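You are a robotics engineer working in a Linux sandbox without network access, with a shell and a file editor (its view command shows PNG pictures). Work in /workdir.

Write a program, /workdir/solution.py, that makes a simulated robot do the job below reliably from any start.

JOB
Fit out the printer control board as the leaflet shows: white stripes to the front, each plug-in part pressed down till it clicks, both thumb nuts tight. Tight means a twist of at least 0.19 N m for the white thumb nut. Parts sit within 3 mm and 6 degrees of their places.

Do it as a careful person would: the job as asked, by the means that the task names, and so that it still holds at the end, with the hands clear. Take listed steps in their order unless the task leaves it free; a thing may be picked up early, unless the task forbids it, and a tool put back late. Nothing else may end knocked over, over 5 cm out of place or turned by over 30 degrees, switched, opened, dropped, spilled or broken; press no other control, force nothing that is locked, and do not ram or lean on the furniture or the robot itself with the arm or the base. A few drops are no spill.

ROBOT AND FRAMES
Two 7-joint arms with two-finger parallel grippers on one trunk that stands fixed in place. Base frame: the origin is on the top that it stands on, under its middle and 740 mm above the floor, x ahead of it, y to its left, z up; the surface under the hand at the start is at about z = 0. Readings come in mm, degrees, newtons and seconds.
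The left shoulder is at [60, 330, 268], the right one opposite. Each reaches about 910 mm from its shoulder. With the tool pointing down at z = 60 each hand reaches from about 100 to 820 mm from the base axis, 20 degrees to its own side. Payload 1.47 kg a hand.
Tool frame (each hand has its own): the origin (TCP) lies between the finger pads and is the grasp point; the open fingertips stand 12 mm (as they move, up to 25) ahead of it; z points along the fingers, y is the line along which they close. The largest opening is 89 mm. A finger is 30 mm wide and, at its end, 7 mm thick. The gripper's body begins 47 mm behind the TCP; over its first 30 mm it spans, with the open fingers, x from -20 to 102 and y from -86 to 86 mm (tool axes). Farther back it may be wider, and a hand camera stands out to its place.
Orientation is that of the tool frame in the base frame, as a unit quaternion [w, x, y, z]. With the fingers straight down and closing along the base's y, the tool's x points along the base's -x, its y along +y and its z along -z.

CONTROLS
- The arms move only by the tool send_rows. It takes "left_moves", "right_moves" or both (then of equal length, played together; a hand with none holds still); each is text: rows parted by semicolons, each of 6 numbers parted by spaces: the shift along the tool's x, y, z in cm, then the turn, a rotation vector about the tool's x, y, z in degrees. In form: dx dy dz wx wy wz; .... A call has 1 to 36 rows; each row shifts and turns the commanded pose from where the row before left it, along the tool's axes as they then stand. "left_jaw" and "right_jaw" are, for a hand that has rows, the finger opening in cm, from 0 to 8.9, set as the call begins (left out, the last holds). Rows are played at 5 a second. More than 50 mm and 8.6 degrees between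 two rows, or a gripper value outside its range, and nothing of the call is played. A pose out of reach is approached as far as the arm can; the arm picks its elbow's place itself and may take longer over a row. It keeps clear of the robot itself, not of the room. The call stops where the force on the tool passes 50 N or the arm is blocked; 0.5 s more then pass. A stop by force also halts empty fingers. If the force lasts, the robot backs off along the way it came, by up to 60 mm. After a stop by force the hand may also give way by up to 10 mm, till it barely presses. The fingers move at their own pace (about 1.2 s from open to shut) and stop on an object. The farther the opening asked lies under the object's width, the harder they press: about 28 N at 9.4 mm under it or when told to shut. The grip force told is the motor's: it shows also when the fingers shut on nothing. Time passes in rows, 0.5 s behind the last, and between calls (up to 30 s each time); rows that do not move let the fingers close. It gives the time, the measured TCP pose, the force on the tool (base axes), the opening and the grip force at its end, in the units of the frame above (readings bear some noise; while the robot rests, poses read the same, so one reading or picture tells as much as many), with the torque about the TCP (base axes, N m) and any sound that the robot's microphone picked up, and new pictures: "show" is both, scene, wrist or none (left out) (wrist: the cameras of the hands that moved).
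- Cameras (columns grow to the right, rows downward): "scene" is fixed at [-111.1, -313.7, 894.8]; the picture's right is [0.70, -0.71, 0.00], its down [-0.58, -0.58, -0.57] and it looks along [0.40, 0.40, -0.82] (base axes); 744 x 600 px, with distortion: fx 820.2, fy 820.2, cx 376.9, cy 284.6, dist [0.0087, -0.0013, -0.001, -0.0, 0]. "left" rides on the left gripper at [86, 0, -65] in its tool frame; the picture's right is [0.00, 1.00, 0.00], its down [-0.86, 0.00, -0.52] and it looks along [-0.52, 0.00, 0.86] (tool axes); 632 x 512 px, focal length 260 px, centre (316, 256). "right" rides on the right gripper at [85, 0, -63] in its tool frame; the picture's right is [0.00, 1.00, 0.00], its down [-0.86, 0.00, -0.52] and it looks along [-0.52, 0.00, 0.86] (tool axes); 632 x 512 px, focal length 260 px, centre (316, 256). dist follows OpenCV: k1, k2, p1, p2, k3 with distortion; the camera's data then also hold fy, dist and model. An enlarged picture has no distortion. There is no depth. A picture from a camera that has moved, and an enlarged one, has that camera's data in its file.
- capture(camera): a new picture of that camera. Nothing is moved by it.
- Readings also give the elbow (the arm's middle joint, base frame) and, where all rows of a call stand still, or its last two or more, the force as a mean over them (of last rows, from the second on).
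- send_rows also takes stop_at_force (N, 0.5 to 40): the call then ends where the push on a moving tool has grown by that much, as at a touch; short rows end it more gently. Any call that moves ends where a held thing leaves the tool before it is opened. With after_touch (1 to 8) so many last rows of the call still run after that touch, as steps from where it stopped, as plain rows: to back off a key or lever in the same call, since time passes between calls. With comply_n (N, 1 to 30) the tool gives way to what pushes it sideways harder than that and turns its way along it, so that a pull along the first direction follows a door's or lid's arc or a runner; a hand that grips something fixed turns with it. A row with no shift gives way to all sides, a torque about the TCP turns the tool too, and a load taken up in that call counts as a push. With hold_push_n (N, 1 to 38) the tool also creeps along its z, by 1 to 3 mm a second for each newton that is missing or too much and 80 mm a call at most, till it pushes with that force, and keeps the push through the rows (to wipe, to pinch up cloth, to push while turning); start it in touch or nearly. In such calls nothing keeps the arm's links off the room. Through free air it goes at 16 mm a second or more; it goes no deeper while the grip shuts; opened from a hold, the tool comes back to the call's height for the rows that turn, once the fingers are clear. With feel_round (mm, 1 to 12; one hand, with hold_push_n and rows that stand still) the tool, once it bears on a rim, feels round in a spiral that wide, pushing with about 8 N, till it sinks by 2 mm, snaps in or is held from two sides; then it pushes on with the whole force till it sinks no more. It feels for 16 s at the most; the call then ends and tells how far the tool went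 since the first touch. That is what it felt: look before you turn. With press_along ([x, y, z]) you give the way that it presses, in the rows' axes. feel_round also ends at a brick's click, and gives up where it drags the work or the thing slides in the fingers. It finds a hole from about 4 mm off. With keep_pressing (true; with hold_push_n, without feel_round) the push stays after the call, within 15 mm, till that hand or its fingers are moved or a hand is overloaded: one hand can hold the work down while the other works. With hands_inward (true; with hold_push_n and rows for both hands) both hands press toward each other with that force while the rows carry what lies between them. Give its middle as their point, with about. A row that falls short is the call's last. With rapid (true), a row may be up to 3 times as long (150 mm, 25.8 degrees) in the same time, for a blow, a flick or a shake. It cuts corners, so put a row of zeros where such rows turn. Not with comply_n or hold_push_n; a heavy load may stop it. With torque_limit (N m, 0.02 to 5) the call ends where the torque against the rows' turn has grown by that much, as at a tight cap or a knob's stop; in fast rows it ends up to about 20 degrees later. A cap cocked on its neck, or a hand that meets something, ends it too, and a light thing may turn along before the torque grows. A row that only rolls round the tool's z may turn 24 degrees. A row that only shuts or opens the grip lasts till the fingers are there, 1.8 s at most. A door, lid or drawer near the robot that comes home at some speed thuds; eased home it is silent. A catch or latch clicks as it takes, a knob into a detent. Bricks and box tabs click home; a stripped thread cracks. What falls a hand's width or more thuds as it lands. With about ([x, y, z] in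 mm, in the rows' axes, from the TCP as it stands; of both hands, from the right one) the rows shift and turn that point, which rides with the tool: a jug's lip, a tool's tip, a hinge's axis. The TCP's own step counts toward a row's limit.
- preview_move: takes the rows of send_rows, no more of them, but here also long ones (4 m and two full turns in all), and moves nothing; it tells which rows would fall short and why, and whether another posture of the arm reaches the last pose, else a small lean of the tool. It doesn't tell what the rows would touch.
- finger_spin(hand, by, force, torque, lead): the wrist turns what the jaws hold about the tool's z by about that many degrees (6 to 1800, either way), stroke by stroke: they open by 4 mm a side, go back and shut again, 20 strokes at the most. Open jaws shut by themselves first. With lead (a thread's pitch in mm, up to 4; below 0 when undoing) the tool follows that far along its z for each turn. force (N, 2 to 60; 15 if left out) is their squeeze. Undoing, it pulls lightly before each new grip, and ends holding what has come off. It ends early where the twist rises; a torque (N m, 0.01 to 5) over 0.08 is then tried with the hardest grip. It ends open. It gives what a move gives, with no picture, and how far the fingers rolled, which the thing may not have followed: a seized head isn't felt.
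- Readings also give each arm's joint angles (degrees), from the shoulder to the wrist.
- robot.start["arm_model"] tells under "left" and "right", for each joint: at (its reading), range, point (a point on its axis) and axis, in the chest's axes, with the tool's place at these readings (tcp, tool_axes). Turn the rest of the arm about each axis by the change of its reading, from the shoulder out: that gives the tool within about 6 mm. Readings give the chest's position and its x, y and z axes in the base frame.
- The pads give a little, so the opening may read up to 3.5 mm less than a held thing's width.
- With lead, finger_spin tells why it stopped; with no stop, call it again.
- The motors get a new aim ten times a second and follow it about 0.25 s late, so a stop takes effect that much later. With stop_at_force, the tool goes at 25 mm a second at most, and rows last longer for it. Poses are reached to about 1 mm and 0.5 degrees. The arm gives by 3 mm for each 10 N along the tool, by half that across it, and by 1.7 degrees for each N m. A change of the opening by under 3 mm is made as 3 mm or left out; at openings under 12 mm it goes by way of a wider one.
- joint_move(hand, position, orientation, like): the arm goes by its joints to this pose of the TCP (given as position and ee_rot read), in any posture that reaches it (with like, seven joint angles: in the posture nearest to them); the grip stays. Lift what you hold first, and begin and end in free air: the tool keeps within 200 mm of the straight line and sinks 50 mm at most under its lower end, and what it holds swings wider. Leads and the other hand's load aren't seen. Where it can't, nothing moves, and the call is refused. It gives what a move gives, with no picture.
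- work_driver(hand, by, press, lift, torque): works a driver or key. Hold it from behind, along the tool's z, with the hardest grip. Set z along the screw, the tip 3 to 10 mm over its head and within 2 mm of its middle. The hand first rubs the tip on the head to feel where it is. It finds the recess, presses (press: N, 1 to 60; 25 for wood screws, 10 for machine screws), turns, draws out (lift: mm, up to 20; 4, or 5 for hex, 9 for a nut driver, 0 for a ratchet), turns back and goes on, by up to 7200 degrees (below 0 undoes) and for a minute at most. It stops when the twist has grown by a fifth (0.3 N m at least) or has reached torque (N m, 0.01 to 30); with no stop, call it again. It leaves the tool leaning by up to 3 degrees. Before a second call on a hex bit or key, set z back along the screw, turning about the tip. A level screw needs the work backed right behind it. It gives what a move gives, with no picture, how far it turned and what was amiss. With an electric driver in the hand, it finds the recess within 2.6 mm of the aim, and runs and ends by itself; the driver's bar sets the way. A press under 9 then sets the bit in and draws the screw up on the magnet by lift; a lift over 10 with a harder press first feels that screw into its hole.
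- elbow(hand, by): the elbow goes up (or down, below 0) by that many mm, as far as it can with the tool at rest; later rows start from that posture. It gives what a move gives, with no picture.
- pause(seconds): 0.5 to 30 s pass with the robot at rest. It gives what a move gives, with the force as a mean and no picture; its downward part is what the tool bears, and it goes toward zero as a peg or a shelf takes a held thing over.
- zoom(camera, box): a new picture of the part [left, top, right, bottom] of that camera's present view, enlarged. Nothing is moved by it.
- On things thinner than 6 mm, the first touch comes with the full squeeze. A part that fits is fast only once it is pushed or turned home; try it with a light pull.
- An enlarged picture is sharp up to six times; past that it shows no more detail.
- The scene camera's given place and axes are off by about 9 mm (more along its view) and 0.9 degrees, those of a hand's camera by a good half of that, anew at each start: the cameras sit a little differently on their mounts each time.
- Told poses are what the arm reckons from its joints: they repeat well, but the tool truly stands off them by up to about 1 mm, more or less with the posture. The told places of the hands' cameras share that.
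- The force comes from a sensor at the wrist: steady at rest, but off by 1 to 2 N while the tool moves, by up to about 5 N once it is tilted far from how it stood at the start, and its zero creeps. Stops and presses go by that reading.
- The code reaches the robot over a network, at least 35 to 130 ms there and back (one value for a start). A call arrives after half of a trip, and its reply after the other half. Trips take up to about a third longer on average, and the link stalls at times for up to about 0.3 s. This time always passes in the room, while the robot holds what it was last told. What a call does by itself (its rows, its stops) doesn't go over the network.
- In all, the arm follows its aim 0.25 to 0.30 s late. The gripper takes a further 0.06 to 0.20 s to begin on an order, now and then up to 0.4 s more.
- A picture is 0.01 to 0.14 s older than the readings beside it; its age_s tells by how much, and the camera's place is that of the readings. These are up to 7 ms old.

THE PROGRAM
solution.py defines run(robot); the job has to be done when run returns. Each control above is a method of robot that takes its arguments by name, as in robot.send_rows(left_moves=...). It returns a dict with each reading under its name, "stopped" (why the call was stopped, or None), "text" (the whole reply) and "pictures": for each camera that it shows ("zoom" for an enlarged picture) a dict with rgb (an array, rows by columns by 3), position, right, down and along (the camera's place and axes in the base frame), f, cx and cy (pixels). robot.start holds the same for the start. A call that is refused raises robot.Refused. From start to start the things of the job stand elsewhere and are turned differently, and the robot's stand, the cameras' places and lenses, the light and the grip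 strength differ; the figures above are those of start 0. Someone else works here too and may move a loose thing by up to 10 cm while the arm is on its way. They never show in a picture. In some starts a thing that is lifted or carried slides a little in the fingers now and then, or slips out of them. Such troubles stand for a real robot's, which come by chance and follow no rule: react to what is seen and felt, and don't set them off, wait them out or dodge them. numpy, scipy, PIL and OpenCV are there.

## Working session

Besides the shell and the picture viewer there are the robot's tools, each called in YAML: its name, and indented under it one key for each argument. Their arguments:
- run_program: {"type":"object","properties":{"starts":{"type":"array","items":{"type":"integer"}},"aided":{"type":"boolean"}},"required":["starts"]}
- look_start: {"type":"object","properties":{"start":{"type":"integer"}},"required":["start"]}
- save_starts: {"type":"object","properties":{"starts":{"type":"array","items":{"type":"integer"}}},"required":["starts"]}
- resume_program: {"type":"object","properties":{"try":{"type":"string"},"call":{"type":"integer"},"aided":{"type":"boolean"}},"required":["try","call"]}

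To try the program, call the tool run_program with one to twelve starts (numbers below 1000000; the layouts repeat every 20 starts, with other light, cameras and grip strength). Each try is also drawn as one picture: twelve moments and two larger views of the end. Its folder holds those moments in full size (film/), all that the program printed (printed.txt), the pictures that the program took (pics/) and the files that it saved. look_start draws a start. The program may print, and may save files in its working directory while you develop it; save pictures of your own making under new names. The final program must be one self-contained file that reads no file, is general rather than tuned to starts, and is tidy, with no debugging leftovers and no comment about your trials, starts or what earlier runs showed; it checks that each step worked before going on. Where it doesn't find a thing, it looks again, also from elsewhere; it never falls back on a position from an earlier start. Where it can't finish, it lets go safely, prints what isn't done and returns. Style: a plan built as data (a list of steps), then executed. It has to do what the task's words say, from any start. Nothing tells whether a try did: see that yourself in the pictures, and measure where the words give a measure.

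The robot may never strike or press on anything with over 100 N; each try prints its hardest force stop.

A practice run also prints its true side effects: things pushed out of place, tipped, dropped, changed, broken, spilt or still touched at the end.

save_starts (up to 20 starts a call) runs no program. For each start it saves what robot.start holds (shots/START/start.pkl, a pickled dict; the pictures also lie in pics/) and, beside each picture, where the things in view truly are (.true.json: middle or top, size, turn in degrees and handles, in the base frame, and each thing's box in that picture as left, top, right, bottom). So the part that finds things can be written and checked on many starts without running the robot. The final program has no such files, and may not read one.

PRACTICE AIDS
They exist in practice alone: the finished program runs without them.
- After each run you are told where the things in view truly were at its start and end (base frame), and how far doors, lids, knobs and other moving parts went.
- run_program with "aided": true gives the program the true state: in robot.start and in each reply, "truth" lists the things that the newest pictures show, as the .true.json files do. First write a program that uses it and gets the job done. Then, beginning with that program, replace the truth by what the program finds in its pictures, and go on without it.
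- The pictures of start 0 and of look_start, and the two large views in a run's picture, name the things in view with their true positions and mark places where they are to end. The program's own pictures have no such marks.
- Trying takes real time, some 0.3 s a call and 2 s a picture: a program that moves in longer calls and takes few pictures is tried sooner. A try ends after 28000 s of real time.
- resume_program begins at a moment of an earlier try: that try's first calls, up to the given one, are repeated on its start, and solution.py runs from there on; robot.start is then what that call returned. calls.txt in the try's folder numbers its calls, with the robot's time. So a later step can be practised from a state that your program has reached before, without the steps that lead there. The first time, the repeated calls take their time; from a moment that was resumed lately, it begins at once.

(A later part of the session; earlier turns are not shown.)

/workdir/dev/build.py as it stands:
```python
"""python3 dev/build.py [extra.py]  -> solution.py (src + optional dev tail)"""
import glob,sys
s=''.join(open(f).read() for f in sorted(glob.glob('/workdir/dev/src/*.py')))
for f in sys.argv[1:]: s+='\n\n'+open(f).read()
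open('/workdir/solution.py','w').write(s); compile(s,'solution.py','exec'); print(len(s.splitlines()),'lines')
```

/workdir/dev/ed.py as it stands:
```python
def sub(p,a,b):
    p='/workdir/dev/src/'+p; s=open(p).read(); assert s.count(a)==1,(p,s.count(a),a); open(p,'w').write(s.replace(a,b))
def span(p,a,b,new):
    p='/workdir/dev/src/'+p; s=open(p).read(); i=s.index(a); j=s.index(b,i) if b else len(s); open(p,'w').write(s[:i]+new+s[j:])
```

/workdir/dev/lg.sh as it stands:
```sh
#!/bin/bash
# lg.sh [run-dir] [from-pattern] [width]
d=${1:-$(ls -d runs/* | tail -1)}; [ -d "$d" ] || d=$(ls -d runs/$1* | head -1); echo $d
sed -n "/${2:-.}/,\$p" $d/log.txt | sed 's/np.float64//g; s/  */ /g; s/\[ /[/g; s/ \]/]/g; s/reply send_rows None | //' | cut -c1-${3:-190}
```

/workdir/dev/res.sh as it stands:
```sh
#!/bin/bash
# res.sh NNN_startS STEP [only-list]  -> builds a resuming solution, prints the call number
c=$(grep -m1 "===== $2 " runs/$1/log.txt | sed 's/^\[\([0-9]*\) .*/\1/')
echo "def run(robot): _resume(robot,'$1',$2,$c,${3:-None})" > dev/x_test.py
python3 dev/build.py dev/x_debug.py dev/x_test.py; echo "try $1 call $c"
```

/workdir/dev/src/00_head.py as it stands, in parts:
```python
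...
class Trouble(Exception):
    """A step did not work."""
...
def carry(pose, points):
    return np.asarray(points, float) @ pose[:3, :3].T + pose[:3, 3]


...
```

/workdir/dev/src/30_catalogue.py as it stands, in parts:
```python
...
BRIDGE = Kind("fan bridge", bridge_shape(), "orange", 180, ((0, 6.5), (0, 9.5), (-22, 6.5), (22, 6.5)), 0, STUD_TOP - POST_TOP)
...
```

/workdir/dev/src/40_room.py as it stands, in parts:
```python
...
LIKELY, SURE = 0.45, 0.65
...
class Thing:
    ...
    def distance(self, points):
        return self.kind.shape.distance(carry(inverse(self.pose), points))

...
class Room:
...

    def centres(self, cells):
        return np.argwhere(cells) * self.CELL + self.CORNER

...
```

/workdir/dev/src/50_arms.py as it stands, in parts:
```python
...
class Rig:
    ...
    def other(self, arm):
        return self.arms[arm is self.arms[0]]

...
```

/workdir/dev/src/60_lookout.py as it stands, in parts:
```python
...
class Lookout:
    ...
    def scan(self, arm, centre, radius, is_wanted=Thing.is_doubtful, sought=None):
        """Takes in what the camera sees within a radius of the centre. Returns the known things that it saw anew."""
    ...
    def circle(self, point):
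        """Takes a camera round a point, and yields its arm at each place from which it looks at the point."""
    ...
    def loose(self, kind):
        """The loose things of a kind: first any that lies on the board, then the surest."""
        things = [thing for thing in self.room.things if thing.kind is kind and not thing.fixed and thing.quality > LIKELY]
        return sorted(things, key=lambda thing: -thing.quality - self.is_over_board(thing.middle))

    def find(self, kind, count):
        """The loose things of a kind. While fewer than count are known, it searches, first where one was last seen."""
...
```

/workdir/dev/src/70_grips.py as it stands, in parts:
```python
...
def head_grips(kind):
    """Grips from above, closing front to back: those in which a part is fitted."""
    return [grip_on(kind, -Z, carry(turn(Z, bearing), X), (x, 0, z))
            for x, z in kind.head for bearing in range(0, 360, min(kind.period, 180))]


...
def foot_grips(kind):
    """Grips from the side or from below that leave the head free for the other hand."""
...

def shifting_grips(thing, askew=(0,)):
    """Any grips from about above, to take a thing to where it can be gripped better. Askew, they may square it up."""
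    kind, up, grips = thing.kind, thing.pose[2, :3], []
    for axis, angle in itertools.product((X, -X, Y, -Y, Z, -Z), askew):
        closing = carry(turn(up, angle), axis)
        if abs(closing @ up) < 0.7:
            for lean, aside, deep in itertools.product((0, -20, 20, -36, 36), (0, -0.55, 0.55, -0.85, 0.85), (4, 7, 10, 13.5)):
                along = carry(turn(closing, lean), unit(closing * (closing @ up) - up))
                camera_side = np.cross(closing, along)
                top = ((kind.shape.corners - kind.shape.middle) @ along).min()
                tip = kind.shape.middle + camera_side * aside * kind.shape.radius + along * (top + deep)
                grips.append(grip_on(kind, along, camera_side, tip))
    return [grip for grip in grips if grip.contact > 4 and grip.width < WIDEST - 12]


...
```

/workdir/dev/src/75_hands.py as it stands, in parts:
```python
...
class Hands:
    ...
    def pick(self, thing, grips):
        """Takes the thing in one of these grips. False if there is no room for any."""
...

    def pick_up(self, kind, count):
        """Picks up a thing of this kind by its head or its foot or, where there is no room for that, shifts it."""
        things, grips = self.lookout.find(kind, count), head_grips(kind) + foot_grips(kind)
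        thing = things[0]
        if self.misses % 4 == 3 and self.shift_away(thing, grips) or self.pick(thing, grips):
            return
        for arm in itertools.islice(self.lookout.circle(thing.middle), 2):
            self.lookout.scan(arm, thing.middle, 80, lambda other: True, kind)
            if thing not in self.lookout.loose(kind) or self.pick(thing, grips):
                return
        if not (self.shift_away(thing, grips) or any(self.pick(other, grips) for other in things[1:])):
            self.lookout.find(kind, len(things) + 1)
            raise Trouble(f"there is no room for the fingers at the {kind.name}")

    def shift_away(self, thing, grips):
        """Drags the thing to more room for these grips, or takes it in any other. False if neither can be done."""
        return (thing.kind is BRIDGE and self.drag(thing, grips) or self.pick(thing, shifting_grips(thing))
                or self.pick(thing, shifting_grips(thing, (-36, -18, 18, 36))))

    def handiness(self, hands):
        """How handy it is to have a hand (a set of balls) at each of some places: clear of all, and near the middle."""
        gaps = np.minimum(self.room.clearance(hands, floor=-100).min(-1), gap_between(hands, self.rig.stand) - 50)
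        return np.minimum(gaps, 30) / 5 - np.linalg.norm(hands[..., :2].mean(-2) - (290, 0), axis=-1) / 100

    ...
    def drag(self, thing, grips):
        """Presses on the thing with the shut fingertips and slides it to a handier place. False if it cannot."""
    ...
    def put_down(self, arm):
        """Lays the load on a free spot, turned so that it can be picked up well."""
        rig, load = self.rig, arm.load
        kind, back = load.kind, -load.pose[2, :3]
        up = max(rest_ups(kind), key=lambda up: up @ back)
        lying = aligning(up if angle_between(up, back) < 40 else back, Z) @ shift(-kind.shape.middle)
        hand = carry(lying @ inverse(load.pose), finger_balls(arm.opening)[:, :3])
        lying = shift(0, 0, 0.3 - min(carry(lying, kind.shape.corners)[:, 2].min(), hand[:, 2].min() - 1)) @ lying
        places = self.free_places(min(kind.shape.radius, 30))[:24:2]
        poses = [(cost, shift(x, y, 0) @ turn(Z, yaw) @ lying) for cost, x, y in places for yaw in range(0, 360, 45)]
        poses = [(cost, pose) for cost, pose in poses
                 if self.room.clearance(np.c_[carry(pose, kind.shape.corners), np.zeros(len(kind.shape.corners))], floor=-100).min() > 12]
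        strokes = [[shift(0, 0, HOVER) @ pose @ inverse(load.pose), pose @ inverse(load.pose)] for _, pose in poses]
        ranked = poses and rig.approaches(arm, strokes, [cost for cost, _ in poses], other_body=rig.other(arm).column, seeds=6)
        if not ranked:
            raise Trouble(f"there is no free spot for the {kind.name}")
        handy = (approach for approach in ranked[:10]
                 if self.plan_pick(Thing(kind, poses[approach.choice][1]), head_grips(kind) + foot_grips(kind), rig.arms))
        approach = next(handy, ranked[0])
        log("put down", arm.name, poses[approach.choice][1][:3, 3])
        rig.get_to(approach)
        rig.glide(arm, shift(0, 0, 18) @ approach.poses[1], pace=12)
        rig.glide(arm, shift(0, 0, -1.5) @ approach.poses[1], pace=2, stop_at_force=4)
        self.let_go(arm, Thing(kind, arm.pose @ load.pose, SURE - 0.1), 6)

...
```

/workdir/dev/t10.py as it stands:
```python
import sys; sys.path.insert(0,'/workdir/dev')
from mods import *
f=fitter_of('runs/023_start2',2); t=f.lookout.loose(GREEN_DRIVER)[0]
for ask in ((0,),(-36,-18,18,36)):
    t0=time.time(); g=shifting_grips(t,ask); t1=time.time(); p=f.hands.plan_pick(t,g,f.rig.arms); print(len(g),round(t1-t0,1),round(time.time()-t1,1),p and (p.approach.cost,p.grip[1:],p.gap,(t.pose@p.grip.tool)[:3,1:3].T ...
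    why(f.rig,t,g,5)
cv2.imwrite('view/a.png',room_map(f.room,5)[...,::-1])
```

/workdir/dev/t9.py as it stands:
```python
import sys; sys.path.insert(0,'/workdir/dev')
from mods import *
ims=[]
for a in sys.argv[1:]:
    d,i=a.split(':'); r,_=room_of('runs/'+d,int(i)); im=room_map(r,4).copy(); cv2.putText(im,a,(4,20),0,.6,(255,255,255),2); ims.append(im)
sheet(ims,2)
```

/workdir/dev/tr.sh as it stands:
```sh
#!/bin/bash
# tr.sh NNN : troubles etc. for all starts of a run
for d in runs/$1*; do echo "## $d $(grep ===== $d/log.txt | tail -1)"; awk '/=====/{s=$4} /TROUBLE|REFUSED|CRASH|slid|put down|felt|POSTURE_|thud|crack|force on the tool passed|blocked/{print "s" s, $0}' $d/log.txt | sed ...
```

View /workdir/view/a.png

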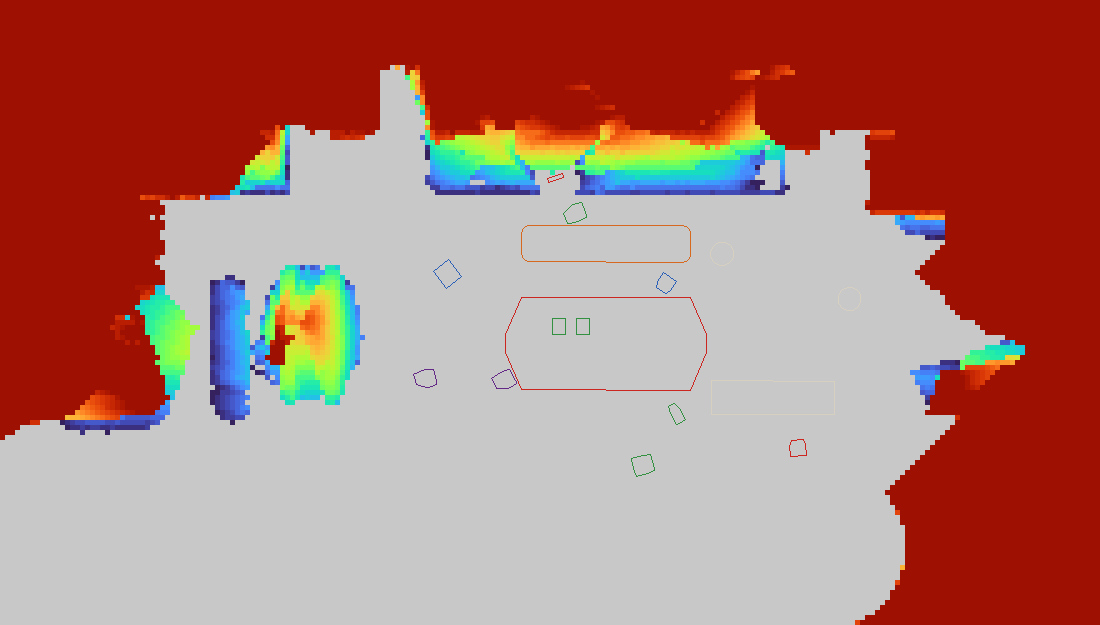

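```bash
cd /workdir && python3 - <<'E'
import sys; sys.path.insert(0,'dev')
from ed import *
sub('70_grips.py','''            for lean, aside, deep in itertools.product((0, -20, 20, -36, 36), (0, -0.55, 0.55, -0.85, 0.85), (4, 7, 10, 13.5)):
''','''            asides = (0, -0.55, 0.55, -0.85, 0.85, -1.15, 1.15)
            for lean, aside, deep in itertools.product((0, -20, 20, -36, 36), asides, (4, 7, 10, 13.5)):
''')
span('75_hands.py','    def pick_up','    def handiness','''    def pick_up(self, kind, count):
        """Picks up a thing of this kind by its head or its foot. Where there is no room for that, it makes some."""
        things, grips = self.lookout.find(kind, count), proper_grips(kind)
        thing = things[0]
        if self.misses % 4 == 3 and self.shift_away(thing) or self.pick(thing, grips):
            return
        for arm in itertools.islice(self.lookout.circle(thing.middle), 2):
            self.lookout.scan(arm, thing.middle, 80, lambda other: True, kind)
            if thing not in self.lookout.loose(kind) or self.pick(thing, grips):
                return
        if not (self.shift_away(thing) or any(self.pick(other, grips) for other in things[1:])
                or any(map(self.shift_away, self.room.neighbours(thing)))):
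            self.lookout.find(kind, len(things) + 1)
            raise Trouble(f"there is no room for the fingers at the {kind.name}")

    def shift_away(self, thing):
        """Drags the thing to more room, or takes it in any grip at all. False if neither can be done."""
        return (thing.kind is BRIDGE and self.drag(thing, proper_grips(BRIDGE)) or self.pick(thing, shifting_grips(thing))
                or self.pick(thing, shifting_grips(thing, (-36, -18, 18, 36))))

''')
sub('75_hands.py','head_grips(kind) + foot_grips(kind), rig.arms))','proper_grips(kind), rig.arms))')
sub('70_grips.py','def shifting_grips','''def proper_grips(kind):
    return head_grips(kind) + foot_grips(kind)


def shifting_grips''')
sub('40_room.py','    def centres(self','''    def neighbours(self, thing):
        """The loose parts of the kit that crowd a thing, nearest first."""
        corners = carry(thing.pose, thing.kind.shape.corners)
        gaps = {other: other.distance(corners).min() for other in self.things
                if other is not thing and other.kind.head and not other.fixed and other.quality > LIKELY}
        return [other for other in sorted(gaps, key=gaps.get) if gaps[other] < 25]

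    def centres(self''')
E
python3 dev/t10.py | sed 's/np.float64//g' | grep -v "^  "; dev/res.sh 023_start2 2 "[2]"
```

```text
250 0.4 1.7 None
green driver [460.8 -32.4   7.3] up[-0.98 -0.   -0.2 ] q0.48
436 1.8 3.1 None
green driver [460.8 -32.4   7.3] up[-0.98 -0.   -0.2 ] q0.48
2192 lines
try 023_start2 call 352
```

resume_program:
  try: "023_start2"
  call: 352

```text
start 2: the program ran to its end; ended at 828 s after 178 calls; force stops 0; side effects: none; picture: runs/026_start2/film.png
truly, at the start (base frame, mm): orange fan bridge middle [425.0, -70.0, 8.0], turned -90.0 degrees; green motor driver middle [462.0, 207.0, 7.0], turned 148.0 degrees; green motor driver middle [164.0, 40.0, 7.0], turned 7.0 degrees; green motor driver middle [373.0, -41.0, 7.0], turned 85.0 degrees; purple motor driver middle [262.0, 148.0, 7.0], turned 103.0 degrees; purple motor driver middle [260.0, 53.0, 7.0], turned 116.0 degrees; blue radio module middle [388.0, 119.0, 7.0], turned -52.0 degrees; red fuse middle [179.0, -300.0, 3.0], turned -83.0 degrees; blue fuse middle [377.0, -141.0, 3.0], turned 58.0 degrees; wide terminal block middle [159.0, -115.0, 6.0], turned -164.0 degrees; narrow terminal block middle [223.0, -154.0, 6.0], turned 27.0 degrees; white thumb nut middle [413.0, -209.0, 8.0], turned 45.0 degrees; white thumb nut middle [359.0, -362.0, 8.0], turned 81.0 degrees; leaflet middle [584.0, -70.0, 133.0], turned -90.0 degrees; white plug holder middle [240.0, -270.0, 5.0], turned -90.0 degrees; teal filament spool middle [315.0, 285.0, 84.0], turned 0.0 degrees
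truly, at the end (base frame, mm): orange fan bridge middle [412.0, -59.0, 8.0], turned -90.0 degrees; green motor driver middle [325.0, -70.0, 27.0], turned -91.0 degrees; green motor driver middle [325.0, -14.0, 27.0], turned -90.0 degrees; green motor driver middle [325.0, -42.0, 27.0], turned -90.0 degrees; purple motor driver middle [262.0, 148.0, 7.0], turned 103.0 degrees; purple motor driver middle [260.0, 53.0, 7.0], turned 116.0 degrees; blue radio module middle [388.0, 119.0, 7.0], turned -52.0 degrees; red fuse middle [179.0, -300.0, 3.0], turned -83.0 degrees; blue fuse middle [377.0, -141.0, 3.0], turned 58.0 degrees; wide terminal block middle [159.0, -115.0, 6.0], turned -164.0 degrees; narrow terminal block middle [223.0, -154.0, 6.0], turned 27.0 degrees; white thumb nut middle [413.0, -209.0, 8.0], turned 45.0 degrees; white thumb nut middle [359.0, -362.0, 8.0], turned 81.0 degrees; teal filament spool middle [315.0, 285.0, 84.0], turned 0.0 degrees; black thumb nut middle [240.0, -588.0, 64.0], turned -90.0 degrees; clogged drive shaft middle [255.0, -480.0, 39.0], turned -90.0 degrees
ok
```

```bash
cd /workdir && dev/lg.sh 026 . 150 | grep -v "rec .*q0\.[0-3]" | head -60; python3 dev/build.py dev/x_debug.py
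```

```text
runs/026_start2
[352 0s] ===== 2 green driver cpu 1 real 1
[359 544s] rec 001 1 [425. -70.] -> fan bridge [424.4 -68.7 8.2] up[-0. 0.02 1.] q0.81
[361 544s] rec 003 1 [461. -32.] -> green driver [461.7 -31.1 7.3] up[-0.98 -0. -0.2] q0.75
[370 559s] rec 005 2 [424. -69.] -> fan bridge [425.1 -70.4 8.] up[0. 0.02 1.] q0.77
[371 559s] rec 006 2 [462. -31.] -> green driver [462.8 -32.6 7.3] up[-0.98 -0. -0.2] q0.75
[371 559s] drag left [425.07 -70.43 7.96] [-13.79 11.57 0.] [0. 0. -1.]
[375 583s] reply send_rows stopped in row 9 (left hand): the force on the tool changed by as much as was asked; the commanded pose now lies on the row
[376 584s] on it [0.33 -0.77 -0.95] [-1.1 1.2 4.2]
[377 585s] dragged [-12.97 10.73 -0.85] [0.2 -0.7 2.7]
[384 594s] rec 007 1 [412. -60.] -> fan bridge [412.6 -59.1 7.4] up[-0. 0. 1.] q0.85
[389 597s] rec 009 3 [463. -33.] -> green driver [463.1 -33.1 7.3] up[-0.98 0. -0.2] q0.75
[390 597s] rec 010 2 [413. -59.] -> fan bridge [412.5 -59.6 7.4] up[0. -0. 1.] q0.78
[395 604s] rec 012 3 [463. -33.] -> green driver [462.8 -32.6 7.3] up[-0.98 -0. -0.2] q0.79
[396 604s] rec 013 3 [412. -60.] -> fan bridge [412.3 -59. 7.4] up[-0. 0. 1.] q0.78
[406 627s] rec 015 3 [463. -33.] -> green driver [462. -32.6 7.3] up[-0.98 0. -0.2] q0.70
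[406 627s] pick right [-27.19 5.99 11.76 -15.43 110.15 -39.66] [23.9 5.3] 6
[409 636s] closed 21.5 [0.2 -0.6 1.1] [-0.27 -0.01 0.44 -0.06 0.1 -0.06]
[410 637s] TROUBLE the fingers did not get a proper hold of the green driver
[420 648s] rec 017 3 [412. -59.] -> fan bridge [412. -59.1 7.4] up[0. -0. 1.] q0.76
[421 648s] rec 018 3 [462. -33.] -> green driver [462. -32.9 7.3] up[-0.98 -0. -0.2] q0.58
[421 648s] rec 019 1 [462. -33.] -> green driver [462.8 -34.3 7.3] up[-0.98 -0. -0.2] q0.70
[426 657s] rec 021 3 [412. -59.] -> fan bridge [412.4 -59.4 7.4] up[-0. 0. 1.] q0.77
[427 657s] rec 022 2 [463. -34.] -> green driver [463. -34.6 7.3] up[-0.98 0. -0.2] q0.77
[434 672s] rec 024 3 [463. -35.] -> green driver [462.7 -34.4 7.3] up[-0.98 -0. -0.2] q0.82
[434 672s] pick left [-29.41 -0.89 1.65 111.28 23.32 95.87] [23.9 5.3] 6
[437 680s] closed 21.5 [-0.8 0.6 0.9] [0.01 0.33 0.11 -0.16 0.05 0.07]
[438 681s] TROUBLE the fingers did not get a proper hold of the green driver
[447 691s] rec 026 3 [412. -59.] -> fan bridge [412.5 -59.5 7.4] up[-0. 0. 1.] q0.76
[448 691s] rec 027 3 [463. -34.] -> green driver [463.5 -33.7 7.3] up[-0.98 -0. -0.2] q0.77
[453 697s] rec 029 3 [412. -59.] -> fan bridge [412.5 -58.7 7.4] up[-0. 0. 1.] q0.79
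[454 697s] rec 030 3 [464. -34.] -> green driver [463.5 -32.8 7.3] up[-0.98 -0. -0.2] q0.78
[459 705s] rec 032 3 [463. -33.] -> green driver [462.9 -33.1 7.3] up[-0.98 0. -0.2] q0.80
[459 705s] pick left [-23.01 -0. 11.2 69.28 69.28 69.28] [22.4 6.1] 3
[462 714s] closed 22.5 [-0.2 0.1 0.3] [-0.33 -0.24 0.48 0.13 -0.11 0.02]
[464 715s] twins [(0.91, 1024), (0.78, 947)]
[464 715s] load 033 [0.18 -0.07 0. -0. -0. 0.1] [-0.23 0.22 -0.04] 0.91
[464 715s] put down left [195. 135.98 9.81]
[469 726s] reply send_rows stopped in row 10 (left hand): the force on the tool changed by as much as was asked; the commanded pose now lies on the ro
[478 739s] rec 034 1 [195. 125.] -> green driver [194.3 125.2 7.3] up[-0.98 0. -0.2] q0.80
[478 739s] pick right [-18.14 0. -5. 0. 90. 0.] [20.3 29.4] 6
[481 745s] closed 20.5 [0.5 -0.1 0.9] [0.06 -0.02 0.3 0.04 0.04 -0.14]
[483 747s] twins [(0.91, 786), (0.76, 697)]
[483 747s] load 035 [0.1 -0. 0.2 -0. -0.21 0.] [-0.33 -0.03 0.04] 0.91
[483 747s] meet 2.4 [178.73 -8.7 131.83] [0.18 0.37 -0.91] 3.2 0
[490 756s] twins [(0.86, 1760), (0.64, 1603)]
[490 756s] load 036 [0.09 0. 0.19 0. -0.01 0.] [-0.1 -0.17 0.09] [0.1 0.09 0.57] 0.86
[493 761s] closed 13.5 13.3 [1.5 -3. -2.6] [-0.1 -0.1 0.7] [-0.05 0.29 0.01 0.22 -0.06 -0.06]
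[497 764s] twins [(0.81, 1684), (0.68, 1496)]
[497 764s] load 037 [0.03 -0. -0.45 -0. 0.01 0.] [0.16 0.32 0.13] [-0.09 0.63 0.41] 0.81
[505 776s] load 038 [-0.41 -0. -0.02 -0. 2.22 -0.] [0. 0.02 0.04] [0.71 0.27 0.4] 0.69
[506 777s] above [-0.37 -0.3 8.41 -0.13 0.11 -0.12]
[507 779s] in? [-0.04 -0.05 5.6 -0.05 0.35 -0.12] [-2.1 2.5 6.7]
[509 780s] slid? 039 [-0. 0.02 0.23] 0.62 False
[515 789s] load 040 [0.1 0. -0.33 0. -1.62 0.] [0. 0.02 0.05] [-0.41 -0.51 0.58] [0.35 0.67 0.08] 0.7
[516 791s] above [-0.16 0.22 8.55 0.19 -0.05 -0.03]
[517 793s] in? [0.03 0.02 5.25 0.19 0.11 0.05] [-1.6 1.8 4.5]
[518 810s] the left tool went since the first touch: [-0.8, 0.7, -4.3]
[518 810s] felt [-0.27 -0.17 0.94 0.52 -0.37 -0.6] [-1.4 0.5 9.1]
[521 812s] heard: snap
2189 lines
```

run_program:
  starts: [4,5,6,7,8]

```text
start 4: the program ran to its end; ended at 745 s after 506 calls; force stops 0; side effects: none; picture: runs/027_start4/film.png
truly, at the start (base frame, mm): orange fan bridge middle [427.0, -14.0, 8.0], turned -89.0 degrees; green motor driver middle [215.0, 229.0, 7.0], turned 81.0 degrees; green motor driver middle [151.0, 320.0, 7.0], turned 166.0 degrees; green motor driver middle [197.0, 412.0, 7.0], turned 125.0 degrees; purple motor driver middle [235.0, 142.0, 8.0], turned 48.0 degrees; purple motor driver middle [273.0, 332.0, 7.0], turned 3.0 degrees; blue radio module middle [417.0, 263.0, 7.0], turned 129.0 degrees; red fuse middle [140.0, -88.0, 3.0], turned -29.0 degrees; blue fuse middle [177.0, -159.0, 3.0], turned 103.0 degrees; wide terminal block middle [125.0, 82.0, 6.0], turned 162.0 degrees; narrow terminal block middle [212.0, -10.0, 6.0], turned 60.0 degrees; white thumb nut middle [330.0, -103.0, 8.0], turned 10.0 degrees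; white thumb nut middle [426.0, -174.0, 8.0], turned -86.0 degrees; leaflet middle [584.0, 80.0, 133.0], turned -90.0 degrees; teal filament spool middle [315.0, 435.0, 84.0], turned 0.0 degrees; grey spool chock middle [315.0, 435.0, 11.0], turned -90.0 degrees
truly, at the end (base frame, mm): orange fan bridge middle [427.0, -14.0, 8.0], turned -89.0 degrees; green motor driver middle [325.0, 136.0, 27.0], turned -90.0 degrees; green motor driver middle [151.0, 320.0, 7.0], turned 166.0 degrees; green motor driver middle [197.0, 412.0, 7.0], turned 125.0 degrees; purple motor driver middle [235.0, 142.0, 8.0], turned 48.0 degrees; purple motor driver middle [273.0, 332.0, 7.0], turned 3.0 degrees; blue radio module middle [417.0, 263.0, 7.0], turned 129.0 degrees; red fuse middle [140.0, -88.0, 3.0], turned -29.0 degrees; blue fuse middle [177.0, -159.0, 3.0], turned 103.0 degrees; wide terminal block middle [125.0, 82.0, 6.0], turned 162.0 degrees; narrow terminal block middle [212.0, -10.0, 6.0], turned 60.0 degrees; white thumb nut middle [330.0, -103.0, 8.0], turned 10.0 degrees; white thumb nut middle [426.0, -174.0, 8.0], turned -86.0 degrees; teal filament spool middle [315.0, 435.0, 84.0], turned 0.0 degrees; small white gear middle [281.0, -500.0, 67.0], turned 0.0 degrees; black thumb nut middle [240.0, -438.0, 64.0], turned -90.0 degrees
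Stopped: the green driver does not lie where and as it did.
Not done: plug green driver (Y); plug green driver (Z); plug purple driver (E0); plug purple driver (E1); plug red fuse (10 A); plug blue fuse (15 A); plug wide terminal block (POWER); plug narrow terminal block (BED); plug radio module (front right); lay fan bridge (both studs); lay thumb nut (left stud); tighten thumb nut (left stud); lay thumb nut (right stud); tighten thumb nut (right stud).

start 5: the program ran to its end; ended at 1614 s after 813 calls; force stops 0; side effects: none; picture: runs/027_start5/film.png
truly, at the start (base frame, mm): orange fan bridge middle [475.0, -3.0, 8.0], turned -87.0 degrees; green motor driver middle [329.0, 262.0, 7.0], turned -124.0 degrees; green motor driver middle [238.0, 156.0, 7.0], turned 44.0 degrees; green motor driver middle [287.0, 21.0, 8.0], turned -37.0 degrees; purple motor driver middle [212.0, -10.0, 7.0], turned 69.0 degrees; purple motor driver middle [325.0, 158.0, 7.0], turned 68.0 degrees; blue radio module middle [428.0, 146.0, 7.0], turned 137.0 degrees; red fuse middle [355.0, -261.0, 3.0], turned -128.0 degrees; blue fuse middle [445.0, -261.0, 3.0], turned -68.0 degrees; wide terminal block middle [191.0, 39.0, 6.0], turned 153.0 degrees; narrow terminal block middle [419.0, -42.0, 6.0], turned -94.0 degrees; white thumb nut middle [269.0, -74.0, 8.0], turned -104.0 degrees; white thumb nut middle [395.0, -180.0, 8.0], turned 72.0 degrees; teal filament spool middle [365.0, 335.0, 84.0], turned 0.0 degrees; leaflet middle [622.0, -13.0, 133.0], turned -88.0 degrees; white plug holder middle [290.0, -220.0, 5.0], turned -90.0 degrees
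truly, at the end (base frame, mm): orange fan bridge middle [375.0, -20.0, 54.0], turned -90.0 degrees; green motor driver middle [375.0, -20.0, 27.0], turned -90.0 degrees; green motor driver middle [375.0, 36.0, 27.0], turned -90.0 degrees; green motor driver middle [375.0, 8.0, 27.0], turned -90.0 degrees; purple motor driver middle [375.0, -76.0, 27.0], turned -90.0 degrees; purple motor driver middle [375.0, -48.0, 27.0], turned -90.0 degrees; blue radio module middle [328.0, -80.0, 23.0], turned -90.0 degrees; red fuse middle [328.0, 43.0, 24.0], turned -90.0 degrees; blue fuse middle [328.0, 14.0, 25.0], turned 90.0 degrees; wide terminal block middle [328.0, -17.0, 25.0], turned -90.0 degrees; narrow terminal block middle [328.0, -44.0, 25.0], turned -90.0 degrees; white thumb nut middle [375.0, -110.0, 58.0], turned -158.0 degrees; teal filament spool middle [365.0, 335.0, 84.0], turned 0.0 degrees; black thumb nut middle [290.0, -538.0, 64.0], turned -90.0 degrees; small white gear middle [331.0, -600.0, 67.0], turned 0.0 degrees; big white gear middle [290.0, -600.0, 69.0], turned -90.0 degrees
The board is fitted out.

start 6: the program ran to its end; ended at 1539 s after 859 calls; force stops 0; side effects: none; picture: runs/027_start6/film.png
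truly, at the start (base frame, mm): orange fan bridge middle [439.0, 4.0, 8.0], turned -88.0 degrees; green motor driver middle [217.0, 0.0, 7.0], turned -58.0 degrees; green motor driver middle [226.0, -125.0, 7.0], turned -125.0 degrees; green motor driver middle [143.0, 216.0, 7.0], turned -16.0 degrees; purple motor driver middle [291.0, 114.0, 7.0], turned -136.0 degrees; purple motor driver middle [227.0, 91.0, 7.0], turned 58.0 degrees; blue radio module middle [402.0, 213.0, 7.0], turned 18.0 degrees; red fuse middle [362.0, -237.0, 3.0], turned 40.0 degrees; blue fuse middle [339.0, 103.0, 4.0], turned -100.0 degrees; wide terminal block middle [283.0, -12.0, 6.0], turned -134.0 degrees; narrow terminal block middle [428.0, -209.0, 6.0], turned 87.0 degrees; white thumb nut middle [376.0, -136.0, 8.0], turned -100.0 degrees; white thumb nut middle [438.0, -156.0, 8.0], turned 150.0 degrees; teal filament spool middle [365.0, 335.0, 84.0], turned 0.0 degrees; leaflet middle [634.0, -20.0, 133.0], turned -90.0 degrees; white plug holder middle [290.0, -220.0, 5.0], turned -90.0 degrees
truly, at the end (base frame, mm): orange fan bridge middle [376.0, -20.0, 54.0], turned -90.0 degrees; green motor driver middle [375.0, 36.0, 27.0], turned -90.0 degrees; green motor driver middle [375.0, 8.0, 27.0], turned -90.0 degrees; green motor driver middle [375.0, -20.0, 27.0], turned -90.0 degrees; purple motor driver middle [375.0, -76.0, 27.0], turned -90.0 degrees; purple motor driver middle [375.0, -48.0, 27.0], turned -90.0 degrees; blue radio module middle [328.0, -80.0, 22.0], turned -90.0 degrees; red fuse middle [328.0, 43.0, 24.0], turned 90.0 degrees; blue fuse middle [328.0, 14.0, 24.0], turned 90.0 degrees; wide terminal block middle [328.0, -17.0, 25.0],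 turned -90.0 degrees; narrow terminal block middle [328.0, -44.0, 25.0], turned -90.0 degrees; white thumb nut middle [375.0, -110.0, 58.0], turned -129.0 degrees; white thumb nut middle [375.0, 70.0, 58.0], turned 169.0 degrees; teal filament spool middle [365.0, 335.0, 84.0], turned 0.0 degrees; black thumb nut middle [290.0, -538.0, 64.0], turned -90.0 degrees; small white gear middle [331.0, -600.0, 67.0], turned 0.0 degrees
The board is fitted out.

start 7: the program ran to its end; ended at 1246 s after 704 calls; force stops 0; side effects: none; picture: runs/027_start7/film.png
truly, at the start (base frame, mm): orange fan bridge middle [477.0, 38.0, 8.0], turned -81.0 degrees; green motor driver middle [466.0, 243.0, 7.0], turned -117.0 degrees; green motor driver middle [258.0, 262.0, 7.0], turned -47.0 degrees; green motor driver middle [329.0, 256.0, 7.0], turned 27.0 degrees; purple motor driver middle [248.0, 83.0, 7.0], turned -20.0 degrees; purple motor driver middle [458.0, 310.0, 7.0], turned -7.0 degrees; blue radio module middle [393.0, 305.0, 7.0], turned -139.0 degrees; red fuse middle [418.0, -225.0, 3.0], turned 70.0 degrees; blue fuse middle [266.0, 143.0, 3.0], turned -93.0 degrees; wide terminal block middle [472.0, -195.0, 6.0], turned -89.0 degrees; narrow terminal block middle [210.0, -90.0, 6.0], turned 31.0 degrees; white thumb nut middle [402.0, -57.0, 8.0], turned -136.0 degrees; white thumb nut middle [476.0, -108.0, 8.0], turned -129.0 degrees; white plug holder middle [290.0, -120.0, 5.0], turned -90.0 degrees; teal filament spool middle [365.0, 435.0, 84.0], turned 0.0 degrees; leaflet middle [634.0, 80.0, 133.0], turned -90.0 degrees
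truly, at the end (base frame, mm): orange fan bridge middle [375.0, 79.0, 54.0], turned -90.0 degrees; blue radio module middle [328.0, 20.0, 23.0], turned -90.0 degrees; red fuse middle [328.0, 143.0, 24.0], turned 90.0 degrees; blue fuse middle [328.0, 114.0, 24.0], turned 90.0 degrees; wide terminal block middle [328.0, 83.0, 25.0], turned -90.0 degrees; narrow terminal block middle [328.0, 56.0, 25.0], turned -90.0 degrees; white thumb nut middle [375.0, 170.0, 58.0], turned -129.0 degrees; white thumb nut middle [375.0, -10.0, 58.0], turned -126.0 degrees; teal filament spool middle [365.0, 435.0, 84.0], turned 0.0 degrees; black thumb nut middle [290.0, -438.0, 64.0], turned -90.0 degrees; small white gear middle [331.0, -500.0, 67.0], turned 0.0 degrees; big white gear middle [290.0, -500.0, 69.0], turned -90.0 degrees; green bearing cover middle [290.0, -500.0, 51.0], turned -90.0 degrees; idler bearing middle [268.0, -500.0, 35.0], turned -90.0 degrees; clogged drive shaft middle [305.0, -330.0, 39.0], turned -90.0 degrees; grey spool chock middle [365.0, 435.0, 11.0], turned -90.0 degrees
The board is fitted out.

start 8: the program ran to its end; ended at 1649 s after 962 calls; force stops 0; side effects: none; picture: runs/027_start8/film.png
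truly, at the start (base frame, mm): orange fan bridge middle [389.0, -32.0, 8.0], turned -93.0 degrees; green motor driver middle [427.0, 298.0, 7.0], turned -86.0 degrees; green motor driver middle [133.0, 192.0, 7.0], turned 68.0 degrees; green motor driver middle [388.0, 170.0, 7.0], turned 3.0 degrees; purple motor driver middle [138.0, 248.0, 7.0], turned -154.0 degrees; purple motor driver middle [167.0, 109.0, 7.0], turned -167.0 degrees; blue radio module middle [247.0, 166.0, 7.0], turned -166.0 degrees; red fuse middle [191.0, -291.0, 3.0], turned 134.0 degrees; blue fuse middle [366.0, -230.0, 3.0], turned -169.0 degrees; wide terminal block middle [27.0, -92.0, 6.0], turned -142.0 degrees; narrow terminal block middle [175.0, -14.0, 6.0], turned -63.0 degrees; white thumb nut middle [317.0, -123.0, 8.0], turned 105.0 degrees; white thumb nut middle [300.0, -222.0, 8.0], turned 28.0 degrees; leaflet middle [584.0, 30.0, 133.0], turned -90.0 degrees; white plug holder middle [240.0, -170.0, 5.0], turned -90.0 degrees; teal filament spool middle [315.0, 385.0, 84.0], turned 0.0 degrees
truly, at the end (base frame, mm): orange fan bridge middle [326.0, 30.0, 54.0], turned -90.0 degrees; blue radio module middle [278.0, -30.0, 23.0], turned -89.0 degrees; red fuse middle [278.0, 93.0, 24.0], turned 90.0 degrees; blue fuse middle [278.0, 64.0, 24.0], turned 90.0 degrees; wide terminal block middle [278.0, 33.0, 25.0], turned -90.0 degrees; narrow terminal block middle [278.0, 6.0, 25.0], turned -90.0 degrees; white thumb nut middle [325.0, 120.0, 58.0], turned 86.0 degrees; white thumb nut middle [325.0, -60.0, 58.0], turned 20.0 degrees; teal filament spool middle [315.0, 385.0, 84.0], turned 0.0 degrees; black thumb nut middle [240.0, -488.0, 64.0], turned -90.0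 degrees; small white gear middle [281.0, -550.0, 67.0], turned 0.0 degrees; big white gear middle [240.0, -550.0, 69.0], turned -90.0 degrees; green bearing cover middle [240.0, -550.0, 51.0], turned -90.0 degrees; new drive shaft middle [240.0, -550.0, 50.0], turned -90.0 degrees; clogged drive shaft middle [255.0, -380.0, 39.0], turned -90.0 degrees; leaflet middle [534.0, -550.0, 133.0], turned -90.0 degrees
The board is fitted out.
```

```bash
cd /workdir; dev/tr.sh 027 130 | grep -v "slid? \|felt" | head -90
```

```text
## runs/027_start4 [203 283s] ===== 1 green driver cpu 95 real 297
s0 [116 137s] REFUSED joint_move it found no way there; nothing moved right [30 10 4 83 -22 83 81] [72 28 8 78 -6 77 141] [557 -94
s0 [117 139s] REFUSED joint_move it found no way there; nothing moved right [72 29 8 67 -6 87 141] [72 28 8 78 -6 77 141] [193 256
s0 [118 140s] REFUSED joint_move it found no way there; nothing moved right [72 29 8 67 -6 87 141] [72 28 8 78 -6 77 141] [193 256
s0 [118 140s] TROUBLE the right arm's moves were refused
s0 [138 174s] TROUBLE the green driver does not lie where and as it did
s1 [221 313s] TROUBLE the green driver does not lie where and as it did
s1 [246 351s] REFUSED joint_move it found no way there; nothing moved right [41 -4 -7 98 -8 87 96] [76 28 3 78 -4 77 140] [455 -10
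s1 [247 353s] REFUSED joint_move it found no way there; nothing moved right [40 -1 -6 84 -8 97 94] [76 28 3 78 -4 77 140] [454 -10
s1 [248 355s] REFUSED joint_move it found no way there; nothing moved right [75 29 5 67 -4 87 140] [76 28 3 78 -4 77 140] [192 257
s1 [248 355s] TROUBLE the right arm's moves were refused
s1 [268 386s] TROUBLE the green driver does not lie where and as it did
s1 [291 423s] TROUBLE the green driver does not lie where and as it did
s1 [324 472s] TROUBLE the green driver does not lie where and as it did
s1 [349 510s] REFUSED joint_move it found no way there; nothing moved right [38 -3 -5 98 -7 86 94] [75 28 4 78 -4 77 140] [459 -10
s1 [350 511s] REFUSED joint_move it found no way there; nothing moved right [37 0 -4 84 -7 97 93] [75 28 4 78 -4 77 140] [459 -109
s1 [351 514s] REFUSED joint_move it found no way there; nothing moved right [75 29 5 67 -4 87 140] [75 28 4 78 -4 77 140] [194 256
s1 [351 514s] TROUBLE the right arm's moves were refused
s1 [372 548s] TROUBLE the green driver does not lie where and as it did
s1 [394 582s] TROUBLE the green driver does not lie where and as it did
s1 [420 620s] TROUBLE the green driver does not lie where and as it did
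s1 [444 655s] TROUBLE the green driver does not lie where and as it did
s1 [471 699s] TROUBLE the green driver does not lie where and as it did
s1 [493 737s] TROUBLE the green driver does not lie where and as it did
## runs/027_start5 [812 1612s] ===== 15 END cpu 301 real 1181
s0 [152 231s] TROUBLE the green driver has slid in the fingers
s1 [204 330s] put down right [230.98 125. 9.81]
s8 [569 909s] put down right [195.01 88.35 6.25]
s8 [609 973s] TROUBLE the left arm finds no free way
s8 [609 973s] TROUBLE the left arm finds no free way
s12 [754 1357s] TROUBLE the thumb nut does not show in its place
## runs/027_start6 [858 1538s] ===== 15 END cpu 290 real 1163
s1 [161 204s] TROUBLE the green driver does not lie where and as it did
s2 [237 312s] put down right [237.24 182.76 9.81]
s6 [445 621s] put down left [329.48 175. 2.9]
s7 [515 738s] put down right [231.65 125. 6.54]
s8 [574 817s] TROUBLE the fingers did not get a proper hold of the narrow terminal block
s8 [580 824s] TROUBLE the narrow terminal block does not lie where and as it did
s13 [824 1346s] TROUBLE the left arm finds no free way
## runs/027_start7 [703 1243s] ===== 15 END cpu 165 real 914
s3 [273 366s] put down left [177.76 -142.24 9.81]
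## runs/027_start8 [945 1647s] ===== 15 END cpu 300 real 1242
s1 [201 266s] TROUBLE the left arm finds no free way
s1 [208 283s] TROUBLE the green driver has slid in the fingers
s4 [379 512s] put down right [352.76 232.76 9.81]
s5 [449 604s] put down left [335.52 225. 2.9]
s7 [568 803s] REFUSED joint_move it found no way there; nothing moved left [33 15 32 106 101 -6 -44] [61 38 47 101 147 -56 -110] [
s7 [569 806s] REFUSED joint_move it found no way there; nothing moved left [43 30 54 100 149 -43 -103] [61 38 47 101 147 -56 -110]
s7 [570 807s] REFUSED joint_move it found no way there; nothing moved left [56 36 55 97 148 -64 -111] [61 38 47 101 147 -56 -110] 
s7 [570 807s] TROUBLE the left arm's moves were refused
s7 [577 820s] REFUSED joint_move it found no way there; nothing moved right [3 -37 18 147 21 93 80] [45 -64 61 170 57 70 106] [220
s7 [578 821s] REFUSED joint_move it found no way there; nothing moved right [36 -65 52 158 26 98 113] [45 -64 61 170 57 70 106] [6
s7 [579 822s] REFUSED joint_move it found no way there; nothing moved right [44 -69 49 164 45 80 108] [45 -64 61 170 57 70 106] [3
s7 [579 822s] TROUBLE the right arm's moves were refused
s7 [581 825s] REFUSED joint_move it found no way there; nothing moved right [44 -70 48 164 45 80 108] [26 -105 71 166 75 109 91] [
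s7 [582 826s] REFUSED joint_move it found no way there; nothing moved right [20 -100 56 161 61 110 89] [26 -105 71 166 75 109 91] 
s7 [583 827s] REFUSED joint_move it found no way there; nothing moved right [20 -100 56 160 61 110 89] [26 -105 71 166 75 109 91] 
s7 [583 827s] TROUBLE the right arm's moves were refused
s7 [585 831s] REFUSED joint_move it found no way there; nothing moved right [20 -100 56 160 61 110 89] [48 -60 58 171 54 65 108] [
s7 [586 832s] REFUSED joint_move it found no way there; nothing moved right [48 -67 46 166 43 77 110] [48 -60 58 171 54 65 108] [4
s7 [587 833s] REFUSED joint_move it found no way there; nothing moved right [48 -67 46 166 43 77 110] [48 -60 58 171 54 65 108] [4
s7 [587 833s] TROUBLE the right arm's moves were refused
s7 [589 836s] REFUSED joint_move it found no way there; nothing moved right [48 -67 46 166 43 77 110] [53 -55 53 171 48 60 113] [4
s7 [590 837s] REFUSED joint_move it found no way there; nothing moved right [57 -50 26 153 30 108 118] [53 -55 53 171 48 60 113] [
s7 [592 840s] REFUSED joint_move it found no way there; nothing moved right [50 -53 41 158 42 96 110] [53 -55 53 171 48 60 113] [-
s7 [592 840s] TROUBLE the right arm's moves were refused
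s7 [617 882s] REFUSED joint_move it found no way there; nothing moved left [52 29 31 101 110 -41 -28] [44 8 11 136 119 21 30] [344
s9 [720 1022s] TROUBLE the radio module lies askew in the fingers
s9 [722 1041s] put down right [395. -200. 0.3]
s11 [824 1195s] TROUBLE the thumb nut slipped out of the fingers
s12 [883 1414s] TROUBLE the thumb nut does not show in its place
```

```bash
cd /workdir && dev/lg.sh 027_start4 "===== 1" 200 | grep -v "rec .*q0\.[0-3]" | head -32;  python3 dev/t9.py 027_start4:1
```

```text
runs/027_start4
[203 283s] ===== 1 green driver cpu 95 real 297
[216 301s] rec 068 3 [152. 321.] -> green driver [151.6 319.9 7.3] up[0.98 0. -0.2] q0.72
[221 313s] TROUBLE the green driver does not lie where and as it did
[230 325s] rec 069 3 [125. 84.] -> wide terminal block [122.7 83.2 6.2] up[-0. 1. 0.] q0.96
[237 333s] rec 071 3 [198. 412.] -> green driver [196.9 411.8 7.3] up[0.98 0. -0.2] q0.69
[238 333s] rec 072 3 [152. 320.] -> green driver [151.2 320. 7.3] up[0.98 0. -0.2] q0.73
[239 333s] rec 073 3 [123. 83.] -> wide terminal block [125. 82.8 6.2] up[-0. 1. 0.] q0.97
[243 341s] rec 074 3 [151. 320.] -> green driver [151.4 320.1 7.3] up[0.98 0. -0.2] q0.75
[246 351s] REFUSED joint_move it found no way there; nothing moved right [41 -4 -7 98 -8 87 96] [76 28 3 78 -4 77 140] [455 -106 376] [193 256 233] other [-9 -51 -25 123 -20 105 -31]
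[247 353s] REFUSED joint_move it found no way there; nothing moved right [40 -1 -6 84 -8 97 94] [76 28 3 78 -4 77 140] [454 -106 437] [193 256 233] other [-9 -51 -25 123 -20 105 -31]
[248 355s] REFUSED joint_move it found no way there; nothing moved right [75 29 5 67 -4 87 140] [76 28 3 78 -4 77 140] [192 257 291] [193 256 233] other [-10 -51 -25 123 -20 105 -31]
[248 355s] TROUBLE the right arm's moves were refused
[263 375s] rec 075 3 [151. 320.] -> green driver [152.2 319.8 7.3] up[0.98 0. -0.2] q0.75
[268 386s] TROUBLE the green driver does not lie where and as it did
[277 399s] rec 076 3 [125. 83.] -> wide terminal block [124.9 82.3 6.2] up[-0. 1. 0.] q0.97
[283 407s] rec 077 3 [197. 412.] -> green driver [197.3 412.4 7.3] up[0.98 0. -0.2] q0.71
[284 407s] rec 078 3 [152. 320.] -> green driver [151.5 320.6 7.3] up[0.98 0. -0.2] q0.73
[285 407s] rec 079 3 [125. 82.] -> wide terminal block [125.2 83.8 6.2] up[0. 1. 0.] q0.95
[291 423s] TROUBLE the green driver does not lie where and as it did
[300 436s] rec 080 3 [125. 84.] -> wide terminal block [124.1 82.7 6.2] up[-0. 1. 0.] q0.97
[306 444s] rec 081 3 [197. 412.] -> green driver [197.1 412.4 7.3] up[0.98 -0. -0.2] q0.72
[307 444s] rec 082 3 [152. 321.] -> green driver [151.4 320.5 7.3] up[0.98 0. -0.2] q0.75
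[308 444s] rec 083 3 [124. 83.] -> wide terminal block [125.1 83.7 6.2] up[0. 1. 0.] q0.98
[319 461s] rec 084 3 [151. 321.] -> green driver [151.7 320. 7.3] up[0.98 0. -0.2] q0.74
[324 472s] TROUBLE the green driver does not lie where and as it did
[334 488s] rec 085 3 [125. 84.] -> wide terminal block [122.9 83.2 6.2] up[-0. 1. 0.] q0.96
[340 496s] rec 086 3 [197. 412.] -> green driver [196.5 412.7 7.3] up[0.98 0. -0.2] q0.70
[341 496s] rec 087 3 [152. 320.] -> green driver [150.7 320.6 7.3] up[0.98 0. -0.2] q0.73
[342 496s] rec 088 3 [123. 83.] -> wide terminal block [124.2 83.5 6.2] up[0. 1. 0.] q0.97
[346 502s] rec 089 3 [151. 321.] -> green driver [151.6 320.1 7.3] up[0.98 0. -0.2] q0.75
[349 510s] REFUSED joint_move it found no way there; nothing moved right [38 -3 -5 98 -7 86 94] [75 28 4 78 -4 77 140] [459 -108 368] [192 257 233] other [-16 -49 -22 123 -17 103 -35]
```

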